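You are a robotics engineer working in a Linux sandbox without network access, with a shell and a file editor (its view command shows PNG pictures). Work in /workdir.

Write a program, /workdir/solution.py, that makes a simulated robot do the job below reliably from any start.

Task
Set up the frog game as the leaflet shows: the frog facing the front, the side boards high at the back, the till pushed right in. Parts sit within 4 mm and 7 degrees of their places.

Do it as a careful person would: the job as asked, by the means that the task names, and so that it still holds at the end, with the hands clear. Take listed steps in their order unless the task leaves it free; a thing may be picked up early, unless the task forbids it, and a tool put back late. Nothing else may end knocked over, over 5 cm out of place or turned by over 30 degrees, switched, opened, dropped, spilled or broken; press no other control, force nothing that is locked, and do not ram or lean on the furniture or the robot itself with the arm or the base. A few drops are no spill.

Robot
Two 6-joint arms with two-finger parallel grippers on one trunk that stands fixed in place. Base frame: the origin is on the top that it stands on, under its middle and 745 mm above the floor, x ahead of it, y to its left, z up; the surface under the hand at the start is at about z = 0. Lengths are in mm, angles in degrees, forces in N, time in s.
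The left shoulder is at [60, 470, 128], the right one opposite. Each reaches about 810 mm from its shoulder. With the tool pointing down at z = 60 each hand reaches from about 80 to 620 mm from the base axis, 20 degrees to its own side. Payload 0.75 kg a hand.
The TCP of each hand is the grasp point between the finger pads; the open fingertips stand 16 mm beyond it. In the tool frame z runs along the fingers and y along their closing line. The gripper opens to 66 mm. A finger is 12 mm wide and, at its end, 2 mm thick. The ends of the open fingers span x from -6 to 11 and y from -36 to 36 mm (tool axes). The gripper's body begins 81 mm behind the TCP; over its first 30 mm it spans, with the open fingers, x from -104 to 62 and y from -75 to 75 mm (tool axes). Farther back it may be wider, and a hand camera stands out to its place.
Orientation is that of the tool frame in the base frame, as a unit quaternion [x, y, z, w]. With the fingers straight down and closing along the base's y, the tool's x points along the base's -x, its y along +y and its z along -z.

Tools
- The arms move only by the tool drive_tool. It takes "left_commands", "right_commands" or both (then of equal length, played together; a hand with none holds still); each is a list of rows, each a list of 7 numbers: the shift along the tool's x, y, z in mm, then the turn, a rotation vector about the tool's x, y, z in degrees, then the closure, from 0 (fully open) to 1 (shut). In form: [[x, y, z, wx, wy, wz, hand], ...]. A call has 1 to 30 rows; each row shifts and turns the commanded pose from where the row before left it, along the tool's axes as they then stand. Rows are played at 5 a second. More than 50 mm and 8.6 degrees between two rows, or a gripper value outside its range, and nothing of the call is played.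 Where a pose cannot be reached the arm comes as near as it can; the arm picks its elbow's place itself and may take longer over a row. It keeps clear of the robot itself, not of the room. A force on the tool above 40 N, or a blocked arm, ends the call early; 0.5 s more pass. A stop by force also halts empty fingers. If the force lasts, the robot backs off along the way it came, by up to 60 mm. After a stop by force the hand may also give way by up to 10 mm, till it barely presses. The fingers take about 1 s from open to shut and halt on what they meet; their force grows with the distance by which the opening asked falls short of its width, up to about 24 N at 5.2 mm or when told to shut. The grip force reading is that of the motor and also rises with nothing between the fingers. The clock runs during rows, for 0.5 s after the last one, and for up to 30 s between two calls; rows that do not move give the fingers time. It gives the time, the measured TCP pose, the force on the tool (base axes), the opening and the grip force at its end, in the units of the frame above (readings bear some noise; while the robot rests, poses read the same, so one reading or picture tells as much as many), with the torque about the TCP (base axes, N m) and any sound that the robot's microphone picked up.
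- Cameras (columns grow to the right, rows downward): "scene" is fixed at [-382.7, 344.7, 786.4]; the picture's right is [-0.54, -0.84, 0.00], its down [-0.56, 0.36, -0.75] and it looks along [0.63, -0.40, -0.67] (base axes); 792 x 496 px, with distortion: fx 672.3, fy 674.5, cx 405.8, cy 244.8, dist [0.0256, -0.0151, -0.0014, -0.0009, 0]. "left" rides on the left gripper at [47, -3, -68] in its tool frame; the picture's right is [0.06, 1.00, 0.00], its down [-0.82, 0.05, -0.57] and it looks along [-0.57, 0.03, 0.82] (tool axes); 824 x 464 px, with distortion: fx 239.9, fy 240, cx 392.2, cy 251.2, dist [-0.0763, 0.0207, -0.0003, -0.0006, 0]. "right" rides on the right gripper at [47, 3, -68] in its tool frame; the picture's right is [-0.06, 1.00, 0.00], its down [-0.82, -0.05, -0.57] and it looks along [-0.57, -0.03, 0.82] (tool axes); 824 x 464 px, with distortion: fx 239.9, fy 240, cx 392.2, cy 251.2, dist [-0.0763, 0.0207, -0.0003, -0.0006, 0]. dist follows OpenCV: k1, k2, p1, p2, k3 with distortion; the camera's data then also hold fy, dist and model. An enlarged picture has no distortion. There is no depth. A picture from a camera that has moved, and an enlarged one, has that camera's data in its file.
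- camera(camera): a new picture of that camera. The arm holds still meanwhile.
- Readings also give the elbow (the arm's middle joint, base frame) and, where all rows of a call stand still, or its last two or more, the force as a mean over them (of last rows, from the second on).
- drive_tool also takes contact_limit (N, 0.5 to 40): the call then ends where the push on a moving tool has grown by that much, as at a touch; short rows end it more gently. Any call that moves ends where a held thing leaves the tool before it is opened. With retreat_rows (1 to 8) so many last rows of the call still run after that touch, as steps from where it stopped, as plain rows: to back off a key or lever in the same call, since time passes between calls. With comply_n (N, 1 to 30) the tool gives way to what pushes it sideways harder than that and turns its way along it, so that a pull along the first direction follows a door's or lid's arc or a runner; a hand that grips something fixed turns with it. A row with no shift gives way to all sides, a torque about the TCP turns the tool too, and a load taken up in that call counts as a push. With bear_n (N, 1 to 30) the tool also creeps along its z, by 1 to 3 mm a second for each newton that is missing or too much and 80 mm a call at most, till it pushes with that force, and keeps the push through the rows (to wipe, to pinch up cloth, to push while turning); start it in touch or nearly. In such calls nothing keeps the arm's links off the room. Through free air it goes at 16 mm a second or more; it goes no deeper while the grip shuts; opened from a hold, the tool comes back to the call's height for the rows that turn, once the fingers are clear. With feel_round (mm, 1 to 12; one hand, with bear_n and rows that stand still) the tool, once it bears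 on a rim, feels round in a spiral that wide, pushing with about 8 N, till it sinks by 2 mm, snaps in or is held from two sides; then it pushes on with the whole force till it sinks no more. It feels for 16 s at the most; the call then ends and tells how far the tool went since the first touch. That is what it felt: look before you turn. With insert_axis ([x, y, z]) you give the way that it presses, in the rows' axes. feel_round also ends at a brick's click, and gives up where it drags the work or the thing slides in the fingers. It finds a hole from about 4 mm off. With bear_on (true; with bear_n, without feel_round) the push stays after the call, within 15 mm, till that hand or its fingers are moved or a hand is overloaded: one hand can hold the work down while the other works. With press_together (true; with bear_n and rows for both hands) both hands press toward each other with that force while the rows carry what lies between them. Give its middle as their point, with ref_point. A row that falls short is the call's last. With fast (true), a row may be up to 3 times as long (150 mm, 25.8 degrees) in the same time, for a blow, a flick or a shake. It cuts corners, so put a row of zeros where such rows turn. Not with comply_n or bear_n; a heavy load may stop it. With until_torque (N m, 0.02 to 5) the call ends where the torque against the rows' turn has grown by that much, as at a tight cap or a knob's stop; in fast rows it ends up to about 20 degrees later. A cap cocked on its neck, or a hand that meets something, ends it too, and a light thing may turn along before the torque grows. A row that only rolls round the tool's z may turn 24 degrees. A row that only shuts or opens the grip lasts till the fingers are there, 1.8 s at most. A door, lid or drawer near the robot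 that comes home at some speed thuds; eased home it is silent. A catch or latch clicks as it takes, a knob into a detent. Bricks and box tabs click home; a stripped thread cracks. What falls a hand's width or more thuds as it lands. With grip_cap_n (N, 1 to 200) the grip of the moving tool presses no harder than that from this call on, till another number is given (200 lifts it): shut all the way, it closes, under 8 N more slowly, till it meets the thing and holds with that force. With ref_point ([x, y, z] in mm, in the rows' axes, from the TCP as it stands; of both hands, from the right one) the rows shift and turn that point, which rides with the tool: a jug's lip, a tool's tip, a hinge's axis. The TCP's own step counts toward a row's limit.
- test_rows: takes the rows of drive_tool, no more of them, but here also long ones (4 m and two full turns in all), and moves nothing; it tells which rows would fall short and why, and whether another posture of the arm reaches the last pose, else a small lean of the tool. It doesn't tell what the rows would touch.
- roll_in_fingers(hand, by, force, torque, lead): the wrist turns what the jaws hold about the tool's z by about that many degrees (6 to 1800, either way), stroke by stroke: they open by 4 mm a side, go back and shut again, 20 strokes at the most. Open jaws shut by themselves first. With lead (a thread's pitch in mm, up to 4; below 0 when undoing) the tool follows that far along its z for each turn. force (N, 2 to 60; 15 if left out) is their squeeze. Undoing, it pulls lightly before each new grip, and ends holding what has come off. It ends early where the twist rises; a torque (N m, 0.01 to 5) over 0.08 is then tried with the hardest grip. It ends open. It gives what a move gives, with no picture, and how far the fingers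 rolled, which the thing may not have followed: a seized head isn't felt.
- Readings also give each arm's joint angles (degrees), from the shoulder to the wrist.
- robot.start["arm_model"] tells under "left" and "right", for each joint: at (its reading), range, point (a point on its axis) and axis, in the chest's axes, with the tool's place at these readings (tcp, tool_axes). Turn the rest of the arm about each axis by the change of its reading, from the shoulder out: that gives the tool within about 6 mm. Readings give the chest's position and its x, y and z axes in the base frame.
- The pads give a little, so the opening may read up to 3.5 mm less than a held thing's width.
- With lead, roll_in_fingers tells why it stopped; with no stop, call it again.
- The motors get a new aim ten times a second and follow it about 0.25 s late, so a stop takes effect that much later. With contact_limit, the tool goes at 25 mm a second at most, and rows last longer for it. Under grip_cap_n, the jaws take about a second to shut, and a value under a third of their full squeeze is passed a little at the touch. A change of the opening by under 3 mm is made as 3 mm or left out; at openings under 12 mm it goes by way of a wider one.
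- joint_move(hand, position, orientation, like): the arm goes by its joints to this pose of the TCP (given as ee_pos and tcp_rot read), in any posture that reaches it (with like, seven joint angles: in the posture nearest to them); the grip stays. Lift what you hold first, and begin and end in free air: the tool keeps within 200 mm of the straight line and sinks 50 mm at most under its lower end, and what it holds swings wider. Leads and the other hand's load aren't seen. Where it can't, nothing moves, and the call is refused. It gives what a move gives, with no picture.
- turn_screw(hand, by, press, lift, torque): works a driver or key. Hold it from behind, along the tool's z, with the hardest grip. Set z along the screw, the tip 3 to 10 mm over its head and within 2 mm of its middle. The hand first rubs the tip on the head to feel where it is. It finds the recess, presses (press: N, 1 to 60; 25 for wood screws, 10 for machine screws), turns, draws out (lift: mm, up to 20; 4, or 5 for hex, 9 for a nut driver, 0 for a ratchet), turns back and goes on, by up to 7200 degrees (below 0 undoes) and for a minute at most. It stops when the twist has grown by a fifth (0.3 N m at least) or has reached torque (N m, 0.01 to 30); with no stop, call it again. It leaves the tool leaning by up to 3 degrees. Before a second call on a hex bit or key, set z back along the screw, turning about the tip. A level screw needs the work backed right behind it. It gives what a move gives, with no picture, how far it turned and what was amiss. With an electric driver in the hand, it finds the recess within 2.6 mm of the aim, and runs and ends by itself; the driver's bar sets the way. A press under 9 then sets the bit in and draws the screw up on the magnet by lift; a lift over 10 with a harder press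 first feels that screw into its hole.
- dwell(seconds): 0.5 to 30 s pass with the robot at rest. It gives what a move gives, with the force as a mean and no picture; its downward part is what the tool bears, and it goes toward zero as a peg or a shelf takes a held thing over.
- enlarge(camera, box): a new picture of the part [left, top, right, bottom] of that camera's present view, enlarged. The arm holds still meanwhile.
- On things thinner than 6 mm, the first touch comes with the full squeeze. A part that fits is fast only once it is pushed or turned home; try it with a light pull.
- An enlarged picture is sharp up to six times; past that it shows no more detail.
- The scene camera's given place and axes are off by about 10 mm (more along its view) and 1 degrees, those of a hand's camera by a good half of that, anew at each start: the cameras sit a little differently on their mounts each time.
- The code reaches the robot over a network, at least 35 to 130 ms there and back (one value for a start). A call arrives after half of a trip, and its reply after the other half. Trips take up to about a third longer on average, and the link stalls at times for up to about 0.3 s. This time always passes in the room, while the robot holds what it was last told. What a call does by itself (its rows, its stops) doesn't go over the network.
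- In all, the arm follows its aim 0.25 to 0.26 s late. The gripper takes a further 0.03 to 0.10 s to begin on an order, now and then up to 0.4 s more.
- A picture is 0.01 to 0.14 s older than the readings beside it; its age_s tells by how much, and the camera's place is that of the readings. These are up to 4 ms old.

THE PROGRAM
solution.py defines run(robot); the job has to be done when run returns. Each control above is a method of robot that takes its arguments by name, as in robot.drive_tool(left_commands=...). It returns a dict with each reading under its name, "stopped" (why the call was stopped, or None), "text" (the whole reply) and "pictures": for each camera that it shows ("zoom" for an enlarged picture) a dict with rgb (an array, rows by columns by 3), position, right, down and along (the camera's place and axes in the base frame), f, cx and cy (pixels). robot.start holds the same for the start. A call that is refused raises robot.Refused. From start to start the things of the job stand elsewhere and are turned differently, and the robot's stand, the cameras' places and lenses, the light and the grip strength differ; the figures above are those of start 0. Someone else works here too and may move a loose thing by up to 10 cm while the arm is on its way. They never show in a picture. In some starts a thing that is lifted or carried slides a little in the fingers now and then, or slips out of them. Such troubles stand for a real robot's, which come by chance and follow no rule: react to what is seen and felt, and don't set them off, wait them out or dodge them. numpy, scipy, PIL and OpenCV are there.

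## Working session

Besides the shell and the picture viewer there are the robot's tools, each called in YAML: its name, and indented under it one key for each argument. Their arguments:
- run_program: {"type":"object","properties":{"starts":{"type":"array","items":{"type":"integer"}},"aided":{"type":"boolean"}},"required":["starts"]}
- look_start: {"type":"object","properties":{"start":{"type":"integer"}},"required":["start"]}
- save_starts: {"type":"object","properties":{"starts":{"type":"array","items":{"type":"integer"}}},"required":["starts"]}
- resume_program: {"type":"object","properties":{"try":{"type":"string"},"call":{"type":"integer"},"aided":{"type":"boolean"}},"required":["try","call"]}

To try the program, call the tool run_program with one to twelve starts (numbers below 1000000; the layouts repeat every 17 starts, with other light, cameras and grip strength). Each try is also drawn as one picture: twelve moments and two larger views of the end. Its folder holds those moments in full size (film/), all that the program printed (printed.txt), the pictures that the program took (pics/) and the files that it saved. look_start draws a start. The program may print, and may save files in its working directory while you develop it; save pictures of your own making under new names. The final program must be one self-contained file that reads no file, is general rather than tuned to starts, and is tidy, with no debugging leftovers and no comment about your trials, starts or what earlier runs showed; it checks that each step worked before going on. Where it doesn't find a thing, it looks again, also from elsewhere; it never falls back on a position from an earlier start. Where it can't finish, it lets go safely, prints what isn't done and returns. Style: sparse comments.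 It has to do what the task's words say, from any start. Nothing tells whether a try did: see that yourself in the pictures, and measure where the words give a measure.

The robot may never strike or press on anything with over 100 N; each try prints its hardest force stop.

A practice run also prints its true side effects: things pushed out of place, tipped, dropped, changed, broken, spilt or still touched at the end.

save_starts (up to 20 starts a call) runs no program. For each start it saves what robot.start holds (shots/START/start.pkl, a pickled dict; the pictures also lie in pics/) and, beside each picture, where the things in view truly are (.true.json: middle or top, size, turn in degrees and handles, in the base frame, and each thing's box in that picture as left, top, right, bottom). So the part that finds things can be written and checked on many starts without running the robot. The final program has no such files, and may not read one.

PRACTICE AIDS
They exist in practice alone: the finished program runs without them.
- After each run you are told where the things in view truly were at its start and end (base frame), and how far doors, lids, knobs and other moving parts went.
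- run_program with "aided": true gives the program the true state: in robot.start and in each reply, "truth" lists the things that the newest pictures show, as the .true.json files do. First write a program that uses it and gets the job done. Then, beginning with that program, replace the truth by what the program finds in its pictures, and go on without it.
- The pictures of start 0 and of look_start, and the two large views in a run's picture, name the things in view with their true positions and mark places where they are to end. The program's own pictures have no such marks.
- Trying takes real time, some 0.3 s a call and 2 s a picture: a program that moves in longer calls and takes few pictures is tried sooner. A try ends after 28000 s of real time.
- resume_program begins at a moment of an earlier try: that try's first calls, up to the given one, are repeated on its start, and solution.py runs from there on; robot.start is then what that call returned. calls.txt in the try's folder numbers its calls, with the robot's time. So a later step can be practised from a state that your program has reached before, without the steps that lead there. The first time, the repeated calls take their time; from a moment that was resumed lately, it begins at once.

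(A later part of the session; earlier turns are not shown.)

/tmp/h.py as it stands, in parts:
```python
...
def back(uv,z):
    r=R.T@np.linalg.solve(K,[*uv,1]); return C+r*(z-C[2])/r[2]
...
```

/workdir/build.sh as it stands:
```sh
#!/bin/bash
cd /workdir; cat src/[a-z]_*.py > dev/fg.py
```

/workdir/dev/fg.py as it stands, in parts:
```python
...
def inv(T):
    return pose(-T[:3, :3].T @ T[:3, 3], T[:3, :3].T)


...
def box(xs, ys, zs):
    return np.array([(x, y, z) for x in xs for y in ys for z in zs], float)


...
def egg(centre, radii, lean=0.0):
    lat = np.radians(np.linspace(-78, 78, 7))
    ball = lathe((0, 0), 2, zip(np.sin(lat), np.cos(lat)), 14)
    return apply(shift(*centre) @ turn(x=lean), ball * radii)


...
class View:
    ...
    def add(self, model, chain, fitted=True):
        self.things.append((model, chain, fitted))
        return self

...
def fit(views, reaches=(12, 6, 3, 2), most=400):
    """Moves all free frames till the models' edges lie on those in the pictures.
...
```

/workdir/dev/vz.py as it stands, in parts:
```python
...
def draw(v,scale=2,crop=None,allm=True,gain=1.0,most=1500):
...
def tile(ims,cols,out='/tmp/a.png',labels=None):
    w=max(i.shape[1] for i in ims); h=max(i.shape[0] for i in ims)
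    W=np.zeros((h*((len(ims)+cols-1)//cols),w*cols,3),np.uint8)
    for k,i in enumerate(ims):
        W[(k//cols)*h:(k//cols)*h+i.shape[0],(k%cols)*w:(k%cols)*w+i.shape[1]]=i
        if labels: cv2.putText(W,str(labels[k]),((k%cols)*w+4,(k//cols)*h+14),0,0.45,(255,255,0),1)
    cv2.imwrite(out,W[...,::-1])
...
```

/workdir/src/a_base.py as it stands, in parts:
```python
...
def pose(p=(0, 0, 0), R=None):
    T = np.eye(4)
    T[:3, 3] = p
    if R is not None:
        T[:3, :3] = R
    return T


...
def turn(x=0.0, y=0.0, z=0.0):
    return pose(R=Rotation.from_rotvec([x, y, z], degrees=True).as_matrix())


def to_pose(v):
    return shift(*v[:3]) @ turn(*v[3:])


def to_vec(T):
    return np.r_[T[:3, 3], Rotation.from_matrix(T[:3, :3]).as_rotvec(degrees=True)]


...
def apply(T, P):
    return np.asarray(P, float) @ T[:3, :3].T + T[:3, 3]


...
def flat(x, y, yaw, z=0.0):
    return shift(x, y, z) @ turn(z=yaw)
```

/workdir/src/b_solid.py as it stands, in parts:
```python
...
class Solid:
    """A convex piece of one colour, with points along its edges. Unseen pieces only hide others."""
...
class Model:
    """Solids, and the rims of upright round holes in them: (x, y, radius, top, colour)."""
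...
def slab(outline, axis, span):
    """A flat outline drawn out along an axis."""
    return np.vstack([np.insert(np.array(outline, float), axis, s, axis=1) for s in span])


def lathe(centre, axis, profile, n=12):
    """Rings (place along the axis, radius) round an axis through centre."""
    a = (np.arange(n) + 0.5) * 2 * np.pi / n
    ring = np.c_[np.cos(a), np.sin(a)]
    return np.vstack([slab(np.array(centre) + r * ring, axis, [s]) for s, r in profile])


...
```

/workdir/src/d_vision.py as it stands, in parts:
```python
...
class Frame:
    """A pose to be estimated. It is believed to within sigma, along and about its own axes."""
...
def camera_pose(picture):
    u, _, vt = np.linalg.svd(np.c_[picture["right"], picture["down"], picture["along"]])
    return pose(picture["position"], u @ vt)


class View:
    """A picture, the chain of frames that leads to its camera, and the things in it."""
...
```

View /tmp/a.png

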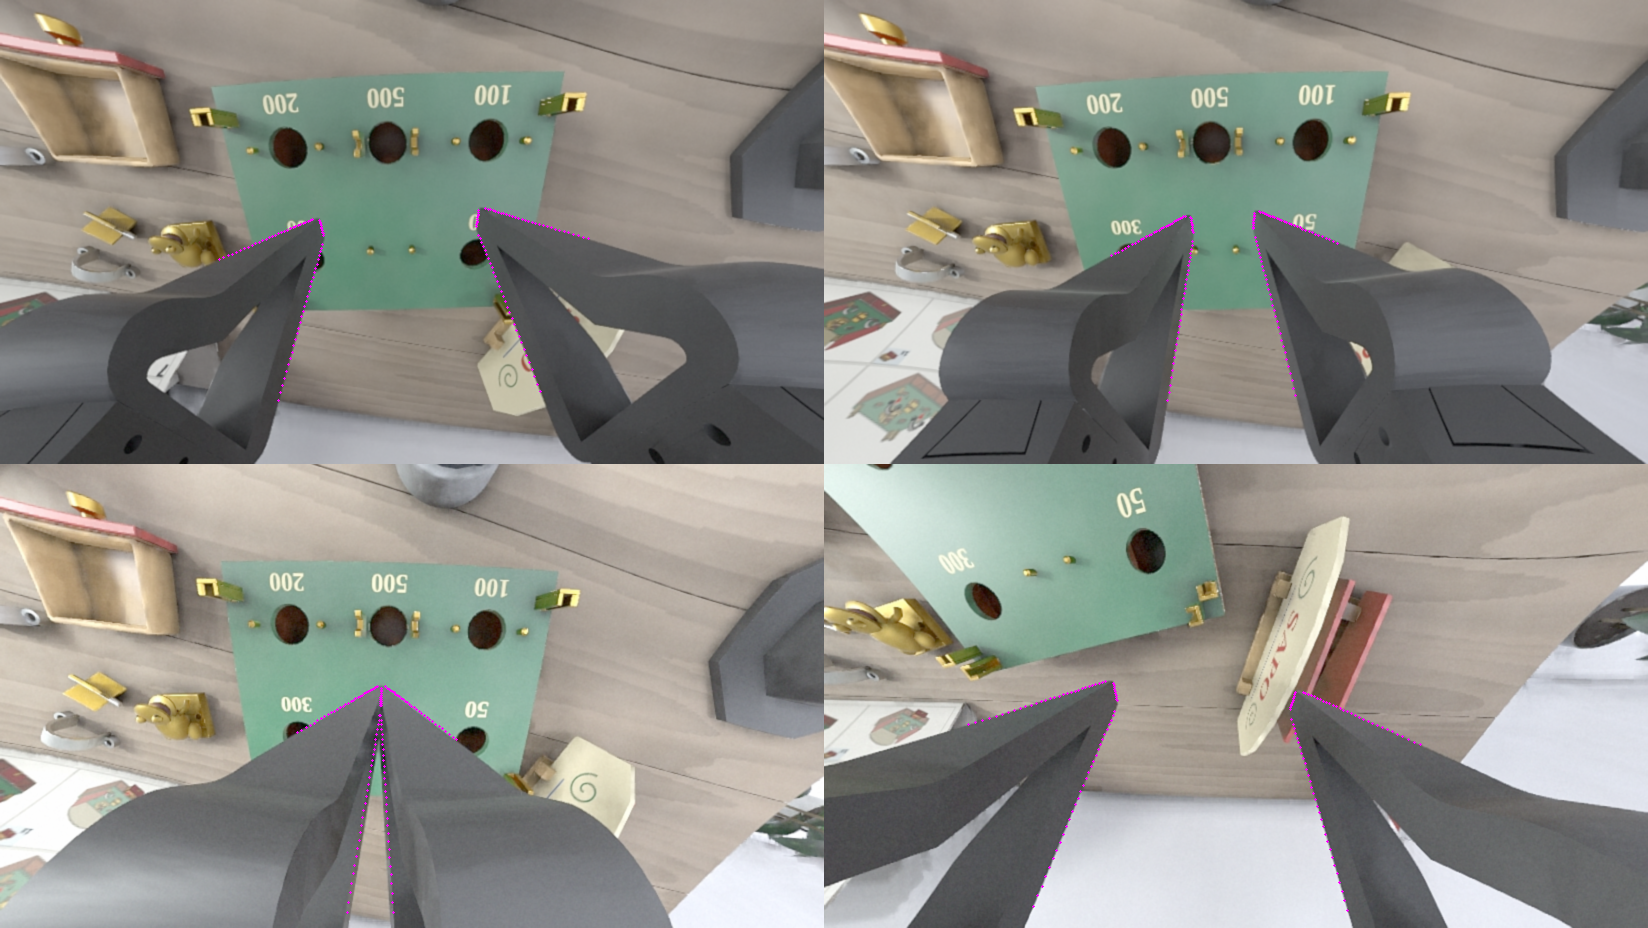

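```bash
cd /workdir
cat > src/c_models.py <<'E'
# ---------------------------------------------------------------- the game's parts
# The cabinet's frame: origin on the table under its middle, x to its right, y to its back.

GREEN, BRASS, STEEL, RED, CREAM, WOOD, BROWN, BLACK = range(8)
TOP = 62.0


def ramp(x, lo, hi):
    return np.clip((x - lo) / (hi - lo), 0, 1)


def likeness(rgb, colour):
    """How well white-balanced pixels suit a colour, or one colour for each row, from 0 to 1."""
    if np.ndim(colour):
        out = np.zeros(rgb.shape[:-1], np.float32)
        for c in np.unique(colour):
            out[colour == c] = likeness(rgb[colour == c], c)
        return out
    R, G, B = np.moveaxis(np.log(rgb + 8), -1, 0)
    r, b = R - G, B - G
    if colour == GREEN:
        return ramp(r, 0.0, -0.12) * ramp(b, -0.6, -0.45)
    if colour == BRASS:
        return ramp(b, -0.3, -0.5) * ramp(r, 0.6, 0.45)
    if colour == BLACK:
        return ramp(G, 4.5, 4.2) * ramp(np.abs(r), 0.25, 0.12)
    return np.ones_like(r)


def channel(x, y, yaw):
    """A brass post with a slot; (x, y) is the slot's closed end, which lies towards yaw."""
    cheeks = [slab([(3.5 * s, 0), (7.5 * s, 0), (7.5 * s, 32), (5 * s, 32), (3.5 * s, 29)], 0, (0, -8))
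              for s in (-1, 1)]
    return [Solid(apply(flat(x, y, yaw, TOP), p), BRASS) for p in cheeks + [box((0, 2.5), (-7.5, 7.5), (0, 32))]]


def cabinet_model():
    solids = [Solid(box((-140, 140), (-110, 110), (TOP - 8, TOP)), GREEN),
              Solid(box((-140, 140), (-110, 110), (0, 7)), BROWN, creases=True)]
    for s in (-1, 1):
        solids += [Solid(lathe((s * x, y), 2, [(TOP, 3), (TOP + 9.5, 3), (TOP + 11.2, 1.5)]), BRASS)
                   for x, y in ((20, 35), (56, -60), (114, -60))]
        solids += channel(119.2 * s, 100.2, 90 - 90 * s) + channel(131.1, 87.2 * s, 90 * s)
        solids += channel(-131.1, 87.2 * s, 90 * s)
        fork = (19.2 * s, 22.8 * s)
        solids.append(Solid(box(fork, (-68.9, -51.1), (TOP, TOP + 21)), BRASS))
        solids += [Solid(slab(np.array([(3.6, 21), (8.9, 21), (8.9, 34), (5.1, 34), (3.6, 31)]) * (t, 1)
                              + (-60, TOP), 0, fork), BRASS) for t in (-1, 1)]
        solids += [Solid(box((a * s, b * s), (-110, 110), (7, TOP - 8)), BROWN, creases=True)
                   for a, b in ((51.7, 58.5), (129, 140))]
    holes = ((-85, 45), (85, 45), (-85, -60), (0, -60), (85, -60))
    return Model(solids, [(x, y, 16.85, TOP, GREEN) for x, y in holes])


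def frog_model():
    solids = [Solid(box((-27, 27), (-28, 28), (0, 12)), BRASS, creases=True),
              Solid(egg((0, 4, 26), (16, 22, 15)), BRASS),
              Solid(egg((0, -14.3, 46.7), (16.4, 16.6, 5.9), -31), BRASS),
              Solid(egg((0, -17, 33), (16, 15, 3), 10), BRASS),
              Solid(egg((0, -16, 39.5), (13.6, 10.7, 5.2)), BROWN, seen=False)]
    for s in (-1, 1):
        solids += [Solid(egg((16.6 * s, 16.5, 19), (6.3, 10.5, 7.5)), BRASS),
                   Solid(egg((8.9 * s, -11, 52.2), (4.2, 4.2, 4.2)), BRASS)]
    return Model(solids, [(20 * s, 0, 3.7, 12, BRASS) for s in (-1, 1)])


def wheel_model():
    paddles = [Solid(apply(turn(x=a), box((-17, 17), (-19, 19), (-1.5, 1.5))), BRASS) for a in (45, 135)]
    return Model(paddles + [Solid(lathe((0, 0), 0, [(-29, 3), (29, 3)]), STEEL)])


def bridge_model():
    a = np.linspace(0, np.pi, 11)
    outer, inner = (np.vstack([(r, 0), np.c_[r * np.cos(a), 16 + r * np.sin(a)], (-r, 0)]) for r in (22.5, 19.5))
    solids = [Solid(slab(np.vstack([outer[k:k + 2], inner[k:k + 2]]), 1, (-9, 9)), STEEL) for k in range(12)]
    solids += [Solid(lathe((x, 0), 2, [(0, 8), (8, 8)], 20), STEEL, creases=True) for x in (-29, 29)]
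    return Model(solids, [(x, 0, 3.6, 8, STEEL) for x in (-29, 29)])


def till_model():
    walls = (((-48, -44), (0, 84)), ((44, 48), (0, 84)), ((-48, 48), (0, 4)), ((-48, 48), (80, 84)))
    return Model([Solid(box(xs, ys, (0, 37)), WOOD) for xs, ys in walls] + [
        Solid(box((-48, 48), (0, 84), (0, 4)), WOOD),
        Solid(box((-58, 58), (-8, 0), (2, 42)), RED),
        Solid(lathe((0, 21.5), 1, [(-8, 4.5), (-18, 4.5)]), BRASS),
        Solid(lathe((0, 21.5), 1, [(-18, 9), (-28, 9)], 16), BRASS)])


def board_model(outline, colour):
    return Model([Solid(slab(outline, 1, (-3, 3)), colour)])


def finger_model(width):
    """The two fingers in the tool's frame. Only their ends are fitted."""
    solids = []
    for s in (-1, 1):
        place = lambda points: (np.array(points, float) + (0, width / 2, 0)) * (1, s, 1)
        end = np.vstack([box((-2.1, 8.3), (-0.1, 0.3), (16,)), box((-23.9, 20.4), (6, 26.8), (-45,))])
        solids.append(Solid(place(end), BLACK))
    return Model(solids)


CABINET, FROG, WHEEL, BRIDGE, TILL = cabinet_model(), frog_model(), wheel_model(), bridge_model(), till_model()
BACK = board_model([(s * x, z) for s in (-1, 1) for x, z in ((118, 0), (118, 75), (90, 97), (45, 111), (0, 115))], CREAM)
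SIDE = board_model([(-86, 0), (86, 0), (86, 75), (60, 75), (-86, 42)], RED)


E
./build.sh; cat > /tmp/t3.py <<'E'
import sys; sys.path.insert(0,'/workdir/dev')
from vz import *
import time
d=pickle.load(open('/workdir/runs/006_start1/data.pkl','rb'))
print(d['start']['arm_model'])
print([ (k,type(v)) for k,v in d['start'].items()])
print(d['start']['text'][:3000])
E
python3 /tmp/t3.py
```

```text
{'left': {'at': [50.6, 8.8, 0.0, 77.29, -0.02, 94.85, 50.3], 'range': [[-175.0, 175.0], [-104.0, 70.0], [0.0, 0.0], [2.0, 178.0], [-175.0, 175.0], [-105.0, 126.0], [-175.0, 175.0]], 'point': [[60.0, 470.0, -48.0], [60.0, 470.0, 0.0], [60.0, 470.0, 0.0], [126.5, 389.0, 287.4], [253.1, 234.9, 301.0], [316.5, 157.8, 307.9], [315.4, 159.1, 203.1]], 'axis': [[0.0, 0.0, -1.0], [0.7728, 0.6347, 0.0], [0.0, 0.0, 0.0], [0.7728, 0.6347, 0.0], [-0.6332, 0.771, -0.0682], [0.7727, 0.6347, 0.0003], [0.0101, -0.0128, 0.9999]], 'slides': [False, False, False, False, False, False, False], 'tcp': [314.5, 160.3, 108.1], 'tool_axes': [[-0.9999, 0.0044, 0.0093], [0.0045, 0.9999, 0.0128], [-0.0093, 0.0128, -0.9999]]}, 'right': {'at': [52.51, 19.64, 0.0, 61.83, 0.12, 99.41, 52.1], 'range': [[-175.0, 175.0], [-104.0, 70.0], [0.0, 0.0], [2.0, 178.0], [-175.0, 175.0], [-105.0, 126.0], [-175.0, 175.0]], 'point': [[60.0, -470.0, -48.0], [60.0, -470.0, 0.0], [60.0, -470.0, 0.0], [155.5, -345.5, 262.6], [275.9, -188.6, 292.2], [336.1, -110.1, 307.1], [334.9, -111.2, 202.3]], 'axis': [[0.0, 0.0, 1.0], [-0.7934, 0.6086, 0.0], [0.0, 0.0, 0.0], [-0.7934, 0.6086, 0.0], [0.6019, 0.7847, 0.1483], [-0.7936, 0.6084, 0.0021], [-0.011, -0.0109, -0.9999]], 'slides': [False, False, False, False, False, False, False], 'tcp': [334.0, -112.3, 107.3], 'tool_axes': [[-0.9999, -0.0067, 0.0103], [-0.0068, 0.9999, -0.0108], [-0.0102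, -0.0109, -0.9999]]}}
[('stopped', <class 'NoneType'>), ('text', <class 'str'>), ('t', <class 'float'>), ('left_ee_pos', <class 'list'>), ('left_tcp_rot', <class 'list'>), ('left_contact_force', <class 'list'>), ('left_moment', <class 'list'>), ('left_width', <class 'float'>), ('left_finger_force', <class 'float'>), ('left_joint angles', <class 'list'>), ('left_elbow', <class 'list'>), ('right_ee_pos', <class 'list'>), ('right_tcp_rot', <class 'list'>), ('right_contact_force', <class 'list'>), ('right_moment', <class 'list'>), ('right_width', <class 'float'>), ('right_finger_force', <class 'float'>), ('right_joint angles', <class 'list'>), ('right_elbow', <class 'list'>), ('chest position', <class 'list'>), ('chest axes', <class 'list'>), ('truth', <class 'list'>), ('pictures', <class 'dict'>), ('arm_model', <class 'dict'>)]
t: 0.0
left_ee_pos: [314.6, 160.2, 235.9]
left_tcp_rot: [0.003, 1.0, 0.006, -0.004]
left_contact_force: [-0.9, -0.4, 0.4]
left_moment: [-0.01, -0.06, -0.02]
left_width: 66.0
left_finger_force: 0.0
left_joint angles: [50.6, 8.8, 0.0, 77.3, 0.0, 94.8, 50.3]
left_elbow: [127.1, 389.0, 415.1]
right_ee_pos: [334.0, -112.3, 235.2]
right_tcp_rot: [-0.004, 1.0, -0.005, -0.005]
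right_contact_force: [0.0, -0.4, -0.4]
right_moment: [-0.02, 0.0, 0.0]
right_width: 66.0
right_finger_force: 0.1
right_joint angles: [52.5, 19.6, 0.0, 61.8, 0.1, 99.4, 52.1]
right_elbow: [155.0, -346.1, 390.7]
chest position: [-0.0, -0.0, 127.9]
chest axes: [[1.0, -0.0004, 0.0], [0.0004, 1.0, 0.0], [0.0, 0.0, 1.0]]
```

```bash
cd /workdir; cat > /tmp/t3.py <<'E'
import sys; sys.path.insert(0,'/workdir/dev')
from vz import *
import time
q,X=pickle.load(open('/tmp/fing.pkl','rb'))
def tool(r,h): return pose(r[h+'_ee_pos'],Rotation.from_quat(r[h+'_tcp_rot']).as_matrix())
out={}; k=0; ims=[]
for run in (1,8):
    d=pickle.load(open(f'/workdir/runs/006_start{run}/data.pkl','rb'))
    c=[t for t in d['start']['truth'] if 'cabinet' in t['name']][0]; C=flat(*c['centre'][:2],c['yaw'])
    for hand in ('right','left'):
        S=[(tag,p,r) for tag,h,p,r,t in d['shots'] if h==hand]
        E=inv(tool(S[0][2],hand))@camera_pose(S[0][1])@to_pose(X[k]); k+=1
        L=[]; last=np.eye(4)
        for tag,p,r in S:
            T=tool(r,hand); best=None
            for trial in range(12):
                e=Frame(np.eye(4),(10,4)); e.T=last@(to_pose(np.random.normal(0,1,6)*[6,6,4,2,2,2]) if trial else np.eye(4))
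                v=View(p,[Frame(T),e,Frame(E)]).add(CABINET,[Frame(C)]).add(finger_model(r[hand+'_width']),[Frame(T),e],False)
                m=fit([v],(25,15,10,6,3,2,2))[CABINET]
                if best is None or m[0]>best[0][0]: best=(m,e,v)
                if best[0][0]>0.62: break
            m,e,v=best
            if m[0]>.5: last=e.T
            print(run,hand,tag,np.round(m,2),to_vec(e.T),e.spread.max().round(2))
            L.append((tag,r,T@e.T,m,e.spread))
            if len(L) in (1,10,12): ims.append(draw(v,1))
        out[run,hand]=(d['start']['arm_model'][hand],L,E,C)
pickle.dump(out,open('/tmp/kin.pkl','wb'))
tile(ims[:8],2)
E
time python3 /tmp/t3.py
```

```text
1 right grip [  0.95 127.  ] [ 0.46  8.26  2.29 -0.02 -3.32 -2.28] 0.71
1 right grip [  0.95 108.  ] [ 0.5   8.13  2.2  -0.02 -3.32 -2.32] 0.95
1 right grip [  0.95 115.  ] [ 0.39  8.32  2.25  0.02 -3.28 -2.3 ] 0.92
1 right grip [  0.93 113.  ] [ 0.31  8.42  2.28  0.08 -3.26 -2.2 ] 1.03
1 right grip [  0.95 126.  ] [ 0.43  8.43  2.07  0.03 -3.3  -2.24] 0.72
1 right kin [  0.89 112.  ] [ 0.38  7.98  3.39  0.28 -3.36 -2.39] 0.48
1 right kin [  0.92 136.  ] [ 0.9   8.27 -0.57 -0.39 -3.64 -3.64] 0.3
1 right kin [  0.97 120.  ] [-1.07  5.78  1.3   0.37 -3.43 -3.7 ] 0.36
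1 right kin [  0.96 164.  ] [ 3.14  9.42  1.71 -0.68 -3.35 -2.08] 0.39
1 right kin [ 0.9 98. ] [ 1.71  9.87  2.41 -0.04 -3.22 -2.05] 0.34
1 right kin [  0.94 106.  ] [-0.1   9.66  1.39  0.48 -3.25 -1.98] 0.31
1 right kin [  0.96 125.  ] [-0.85  9.18  1.58  0.69 -3.12 -1.97] 0.26
1 right kin [  0.97 116.  ] [-0.6   9.59  1.46  0.62 -3.14 -1.95] 0.26
1 right kin [  0.86 184.  ] [ 2.07  7.68  0.1  -1.52 -3.29 -3.51] 0.53
1 right kin [  0.96 125.  ] [ 1.99  7.57 -0.5  -1.9  -2.99 -3.79] 1.22
1 right kin [  0.92 190.  ] [-2.7   5.53 -1.05  0.02 -3.29 -3.77] 1.42
1 right kin [  0.96 106.  ] [ 3.96  2.33  3.08 -2.63 -1.54 -4.33] 0.59
1 right kin [  0.94 135.  ] [ 7.34 -1.82  0.42 -2.98  1.08 -3.98] 0.53
1 right kin [  0.92 142.  ] [ 6.98 -2.88  0.25 -2.82  1.63 -3.98] 0.46
1 right kin [  0.95 107.  ] [ 2.77  5.53  5.08 -1.65 -2.68 -2.6 ] 1.43
1 right micro [ 0.92 92.  ] [ 3.82  5.94  2.06 -1.67 -3.08 -3.45] 0.35
1 right micro [  0.95 101.  ] [ 4.39  5.55  2.07 -1.8  -2.81 -3.51] 0.31
1 right micro [  0.93 104.  ] [ 4.32  5.38  2.18 -1.8  -2.91 -3.58] 0.33
1 right micro [  0.94 101.  ] [ 4.53  5.4   2.   -1.92 -2.79 -3.44] 0.32
1 right micro [ 0.95 96.  ] [ 4.3   5.62  2.31 -1.79 -2.99 -3.48] 0.32
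1 right micro [  0.94 103.  ] [ 4.19  5.6   2.2  -1.92 -2.83 -3.5 ] 0.32
1 right micro [ 0.98 95.  ] [ 4.09  5.78  2.05 -1.76 -2.89 -3.6 ] 0.34
1 right micro [  0.9 157. ] [ 3.83  5.93  1.97 -1.75 -3.01 -3.38] 0.3
1 right micro [ 0.97 97.  ] [ 4.59  5.72  2.02 -1.84 -2.81 -3.37] 0.37
1 right micro [  0.95 106.  ] [ 3.99  5.54  2.2  -1.73 -2.75 -3.53] 0.31
1 right micro [ 0.92 92.  ] [ 4.05  5.59  1.93 -1.72 -2.96 -3.61] 0.39
1 right micro [ 0.96 97.  ] [ 3.95  5.85  2.22 -1.7  -2.94 -3.5 ] 0.36
1 right micro [  0.94 111.  ] [ 3.98  5.86  2.23 -1.67 -2.97 -3.51] 0.32
1 right micro [  0.95 100.  ] [ 3.69  5.9   1.96 -1.64 -3.03 -3.32] 0.34
1 left grip [  0.91 140.  ] [ 3.63  0.89 -5.31  1.67  2.57  2.06] 0.63
1 left grip [  0.95 127.  ] [ 3.78  1.33 -5.2   1.73  2.57  2.01] 0.74
1 left grip [  0.91 118.  ] [ 3.75  1.1  -5.25  1.58  2.5   2.04] 0.89
1 left grip [  0.94 123.  ] [ 3.47  0.37 -5.37  1.6   2.71  2.05] 0.87
1 left grip [  0.91 145.  ] [ 3.65  0.87 -5.43  1.73  2.64  2.02] 0.67
1 left kin [  0.93 107.  ] [ 4.41 -0.1  -5.69  2.03  2.4   1.81] 0.49
1 left kin [  0.93 137.  ] [ 3.26  0.82 -3.84  1.14  2.66  1.21] 0.31
1 left kin [  0.96 104.  ] [ 5.22 -0.03 -4.18  1.56  2.56  1.08] 0.5
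1 left kin [  0.98 126.  ] [ 2.21  0.36 -5.24  1.12  2.59  2.33] 0.36
1 left kin [ 0.96 89.  ] [ 3.66  0.35 -5.2   2.07  2.45  1.97] 0.51
1 left kin [  0.93 111.  ] [ 2.73 -0.58 -3.38  3.24  0.79  2.12] 0.39
1 left kin [  0.95 140.  ] [ 2.3  -1.25 -2.23  3.18 -1.35  2.12] 0.45
1 left kin [  0.94 147.  ] [ 2.37 -2.33 -3.55  3.18 -0.95  2.02] 0.31
1 left kin [  0.92 134.  ] [ 3.58 -3.   -3.13  3.08  0.31  0.99] 0.71
1 left kin [  0.86 179.  ] [ 3.86 -4.69 -2.96  3.05  0.09  1.  ] 0.96
1 left kin [  0.88 188.  ] [ 1.07 -3.46 -2.13  2.54 -1.74  1.01] 0.88
1 left kin [  0.93 159.  ] [ 4.4  -0.65 -3.87  2.48  2.16  1.71] 0.52
1 left kin [  0.96 163.  ] [ 2.58  1.55 -4.7  -0.27  2.81  1.34] 0.42
1 left kin [  0.98 135.  ] [ 0.72  1.32 -4.01 -2.    1.49  0.9 ] 0.52
1 left kin [  0.96 165.  ] [ 3.46  2.14 -6.39  1.79  2.63  2.67] 1.11
1 left micro [  0.95 116.  ] [ 3.55  0.3  -4.59  1.61  2.56  1.44] 0.29
1 left micro [  0.97 109.  ] [ 3.85  0.41 -4.8   1.58  2.65  1.37] 0.28
1 left micro [  0.93 145.  ] [ 3.67  0.07 -4.8   1.87  2.48  1.53] 0.3
1 left micro [  0.89 122.  ] [ 3.95  0.37 -4.53  1.61  2.62  1.49] 0.46
1 left micro [  0.86 132.  ] [ 3.8   0.17 -4.58  1.84  2.42  1.48] 0.32
1 left micro [  0.9 123. ] [ 3.68  0.45 -4.49  1.55  2.56  1.52] 0.39
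1 left micro [  0.95 104.  ] [ 3.59  0.09 -4.69  1.56  2.6   1.5 ] 0.29
1 left micro [ 0.95 98.  ] [ 3.74  0.45 -4.52  1.62  2.54  1.41] 0.32
1 left micro [ 0.92 98.  ] [ 3.63  0.26 -4.88  1.74  2.53  1.57] 0.38
1 left micro [  0.93 112.  ] [ 3.52  0.54 -4.48  1.27  2.79  1.41] 0.37
1 left micro [  0.96 114.  ] [ 3.65  0.24 -4.58  1.79  2.54  1.39] 0.32
1 left micro [  0.95 107.  ] [ 3.74  0.25 -4.47  1.83  2.52  1.47] 0.37
1 left micro [  0.96 111.  ] [ 3.98  0.25 -4.59  1.46  2.53  1.49] 0.37
1 left micro [ 0.93 90.  ] [ 3.72  0.23 -4.6   1.74  2.4   1.46] 0.37
8 right grip [  0.94 139.  ] [ 2.28  2.5   0.04 -0.37 -1.2  -0.18] 0.71
8 right grip [  0.91 122.  ] [ 2.35  2.39  0.13 -0.35 -1.26 -0.23] 0.75
8 right grip [  0.89 122.  ] [ 2.18  2.63  0.08 -0.34 -1.23 -0.28] 0.84
8 right grip [  0.89 118.  ] [ 1.68  2.65  0.29 -0.27 -0.91 -0.26] 0.91
8 right grip [  0.9 136. ] [ 2.28  2.66  0.21 -0.25 -1.21 -0.29] 0.7
8 right kin [  0.9 118. ] [ 1.61  1.96  1.04 -0.09 -1.22 -0.24] 0.47
8 right kin [  0.87 157.  ] [ 2.62  2.63 -1.07 -0.8  -0.91 -0.47] 0.27
8 right kin [  0.96 131.  ] [ 0.94  2.12 -0.32 -0.49 -1.09 -0.43] 0.34
8 right kin [  0.92 109.  ] [ 3.63  2.7   0.01 -0.56 -1.13 -0.31] 0.46
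8 right kin [ 0.97 76.  ] [ 1.27  2.44  0.92 -0.08 -1.17 -0.18] 0.53
8 right kin [  0.94 123.  ] [-0.73  2.91 -0.23  0.42 -1.15 -0.17] 0.29
8 right kin [  0.93 138.  ] [-2.44  0.85 -1.    0.87 -0.55 -0.24] 0.47
8 right kin [  0.91 150.  ] [-1.77  1.96 -1.23  0.94 -0.84 -0.28] 0.34
8 right kin [  0.92 136.  ] [-1.23  0.69 -1.17  0.53 -1.09 -0.42] 0.82
8 right kin [  0.87 114.  ] [-1.36 -0.18 -1.22  0.74 -0.87 -0.26] 1.26
8 right kin [  0.84 193.  ] [-1.71 -1.77  0.04  0.9  -0.18 -0.51] 1.01
8 right kin [  0.94 142.  ] [-0.36  2.06  0.73  0.17 -1.15 -0.25] 0.46
8 right kin [  0.91 172.  ] [ 3.07  1.92 -0.14 -0.75 -0.63 -0.36] 0.39
8 right kin [  0.95 129.  ] [ 3.73 -0.62 -0.2  -0.73  0.22 -0.4 ] 0.55
8 right kin [  0.94 103.  ] [ 0.41  2.19  0.36 -0.12 -0.81  0.14] 1.68
8 right micro [ 0.83 98.  ] [ 1.54  2.73 -0.17 -0.43 -1.24 -0.39] 0.41
8 right micro [  0.89 100.  ] [ 2.21  2.44 -0.11 -0.45 -1.25 -0.44] 0.41
8 right micro [ 0.91 89.  ] [ 2.09  2.53 -0.12 -0.48 -1.19 -0.35] 0.38
8 right micro [  0.93 110.  ] [ 1.96  2.92 -0.29 -0.25 -1.19 -0.46] 0.36
8 right micro [ 0.91 95.  ] [ 1.92  2.35 -0.15 -0.44 -1.19 -0.32] 0.37
8 right micro [  0.85 104.  ] [ 2.14  2.79 -0.29 -0.28 -1.24 -0.36] 0.4
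8 right micro [  0.84 107.  ] [ 1.91  2.6  -0.29 -0.29 -1.17 -0.36] 0.32
8 right micro [ 0.89 87.  ] [ 1.69  2.6  -0.21 -0.46 -1.21 -0.32] 0.44
8 right micro [  0.93 102.  ] [ 1.88  2.9  -0.1  -0.36 -1.21 -0.33] 0.44
8 right micro [  0.88 110.  ] [ 1.98  2.69 -0.24 -0.43 -1.16 -0.41] 0.34
8 right micro [  0.78 103.  ] [ 1.88  2.92 -0.26 -0.34 -1.12 -0.38] 0.35
8 right micro [ 0.89 96.  ] [ 1.85  2.64 -0.26 -0.34 -1.16 -0.31] 0.38
8 right micro [  0.89 101.  ] [ 1.81  2.67 -0.08 -0.42 -1.31 -0.39] 0.4
8 right micro [  0.92 100.  ] [ 2.1   2.65 -0.   -0.29 -1.29 -0.42] 0.33
8 left grip [  0.92 151.  ] [ 4.93 -9.7  -4.61  0.68 -3.09 -4.25] 0.64
8 left grip [  0.89 144.  ] [  5.02 -10.33  -4.49   0.66  -3.03  -4.35] 0.77
8 left grip [  0.9 134. ] [  4.87 -10.11  -4.44   0.73  -2.98  -4.33] 0.82
8 left grip [  0.85 148.  ] [ 4.66 -9.9  -4.29  0.8  -2.87 -4.28] 0.7
8 left grip [  0.91 151.  ] [ 5.09 -9.93 -4.5   0.77 -3.05 -4.35] 0.72
8 left kin [  0.88 110.  ] [ 3.87 -9.27 -2.65  0.05 -3.52 -3.51] 0.31
8 left kin [  0.87 127.  ] [  4.71 -11.09 -10.03   1.08  -3.56  -2.62] 0.27
8 left kin [ 0.91 96.  ] [  2.85 -10.12  -7.07   0.27  -3.57  -1.82] 0.4
8 left kin [  0.94 127.  ] [ 6.1  -9.53 -6.24  0.93 -3.37 -3.83] 0.37
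8 left kin [ 0.88 95.  ] [ 2.37 -7.89 -2.46 -0.66 -3.69 -3.31] 0.66
8 left kin [ 0.91 77.  ] [-3.5  -9.95 -7.91 -3.16 -2.78 -3.62] 0.58
8 left kin [  0.9 139. ] [ -9.45  -5.58 -10.29  -4.21  -0.27  -3.92] 0.68
8 left kin [  0.9 175. ] [-11.31  -5.61 -11.24  -4.18  -0.94  -3.26] 0.35
8 left kin [  0.83 133.  ] [ -7.89  -6.75 -10.44  -3.7   -2.05  -1.89] 0.92
8 left kin [  0.7 122. ] [ -7.08  -4.69 -10.92  -3.91  -1.69  -1.77] 1.99
8 left kin [ 0.67 98.  ] [-5.52 -1.52 -9.96 -4.57  0.8  -1.74] 1.85
8 left kin [  0.89 155.  ] [-0.35 -5.22 -3.86 -1.26 -3.5  -2.75] 1.34
8 left kin [  0.88 164.  ] [ 7.12 -3.34 -5.95  2.39 -2.69 -2.37] 0.6
8 left kin [  0.89 138.  ] [ 6.52  3.67 -7.33  3.59  0.42 -2.11] 0.76
8 left kin [  0.89 122.  ] [ 2.49 -9.46 -1.63  0.42 -3.06 -4.33] 1.48
8 left micro [  0.83 149.  ] [ 3.22 -9.42 -6.34  0.02 -3.77 -2.43] 0.28
8 left micro [ 0.81 85.  ] [ 3.39 -9.14 -6.42  0.27 -3.74 -2.47] 0.34
8 left micro [ 0.89 97.  ] [ 2.61 -9.45 -6.45 -0.11 -3.76 -2.51] 0.38
8 left micro [ 0.84 87.  ] [ 3.09 -9.33 -6.6   0.25 -3.81 -2.78] 0.37
8 left micro [ 0.88 91.  ] [ 2.49 -9.72 -6.3  -0.11 -3.84 -2.57] 0.33
8 left micro [  0.84 154.  ] [ 3.21 -9.35 -6.55  0.14 -3.63 -2.6 ] 0.3
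8 left micro [  0.83 146.  ] [ 3.46 -9.43 -6.57  0.19 -3.69 -2.57] 0.32
8 left micro [  0.83 144.  ] [ 2.88 -9.29 -6.43  0.05 -3.8  -2.46] 0.31
8 left micro [  0.83 150.  ] [ 2.69 -9.2  -6.59  0.06 -3.73 -2.53] 0.32
8 left micro [  0.85 150.  ] [ 4.2  -8.82 -6.5   0.55 -3.74 -2.68] 0.32
8 left micro [ 0.87 91.  ] [ 3.02 -9.36 -6.55  0.01 -3.79 -2.38] 0.35
8 left micro [  0.86 104.  ] [ 2.67 -9.71 -6.56 -0.13 -3.82 -2.49] 0.32
8 left micro [  0.85 143.  ] [ 3.45 -9.08 -6.55  0.2  -3.62 -2.49] 0.31
8 left micro [  0.86 146.  ] [ 2.93 -9.16 -6.63 -0.1  -3.79 -2.51] 0.35
real	0m10.497s
user	0m15.779s
sys	0m0.234s
```

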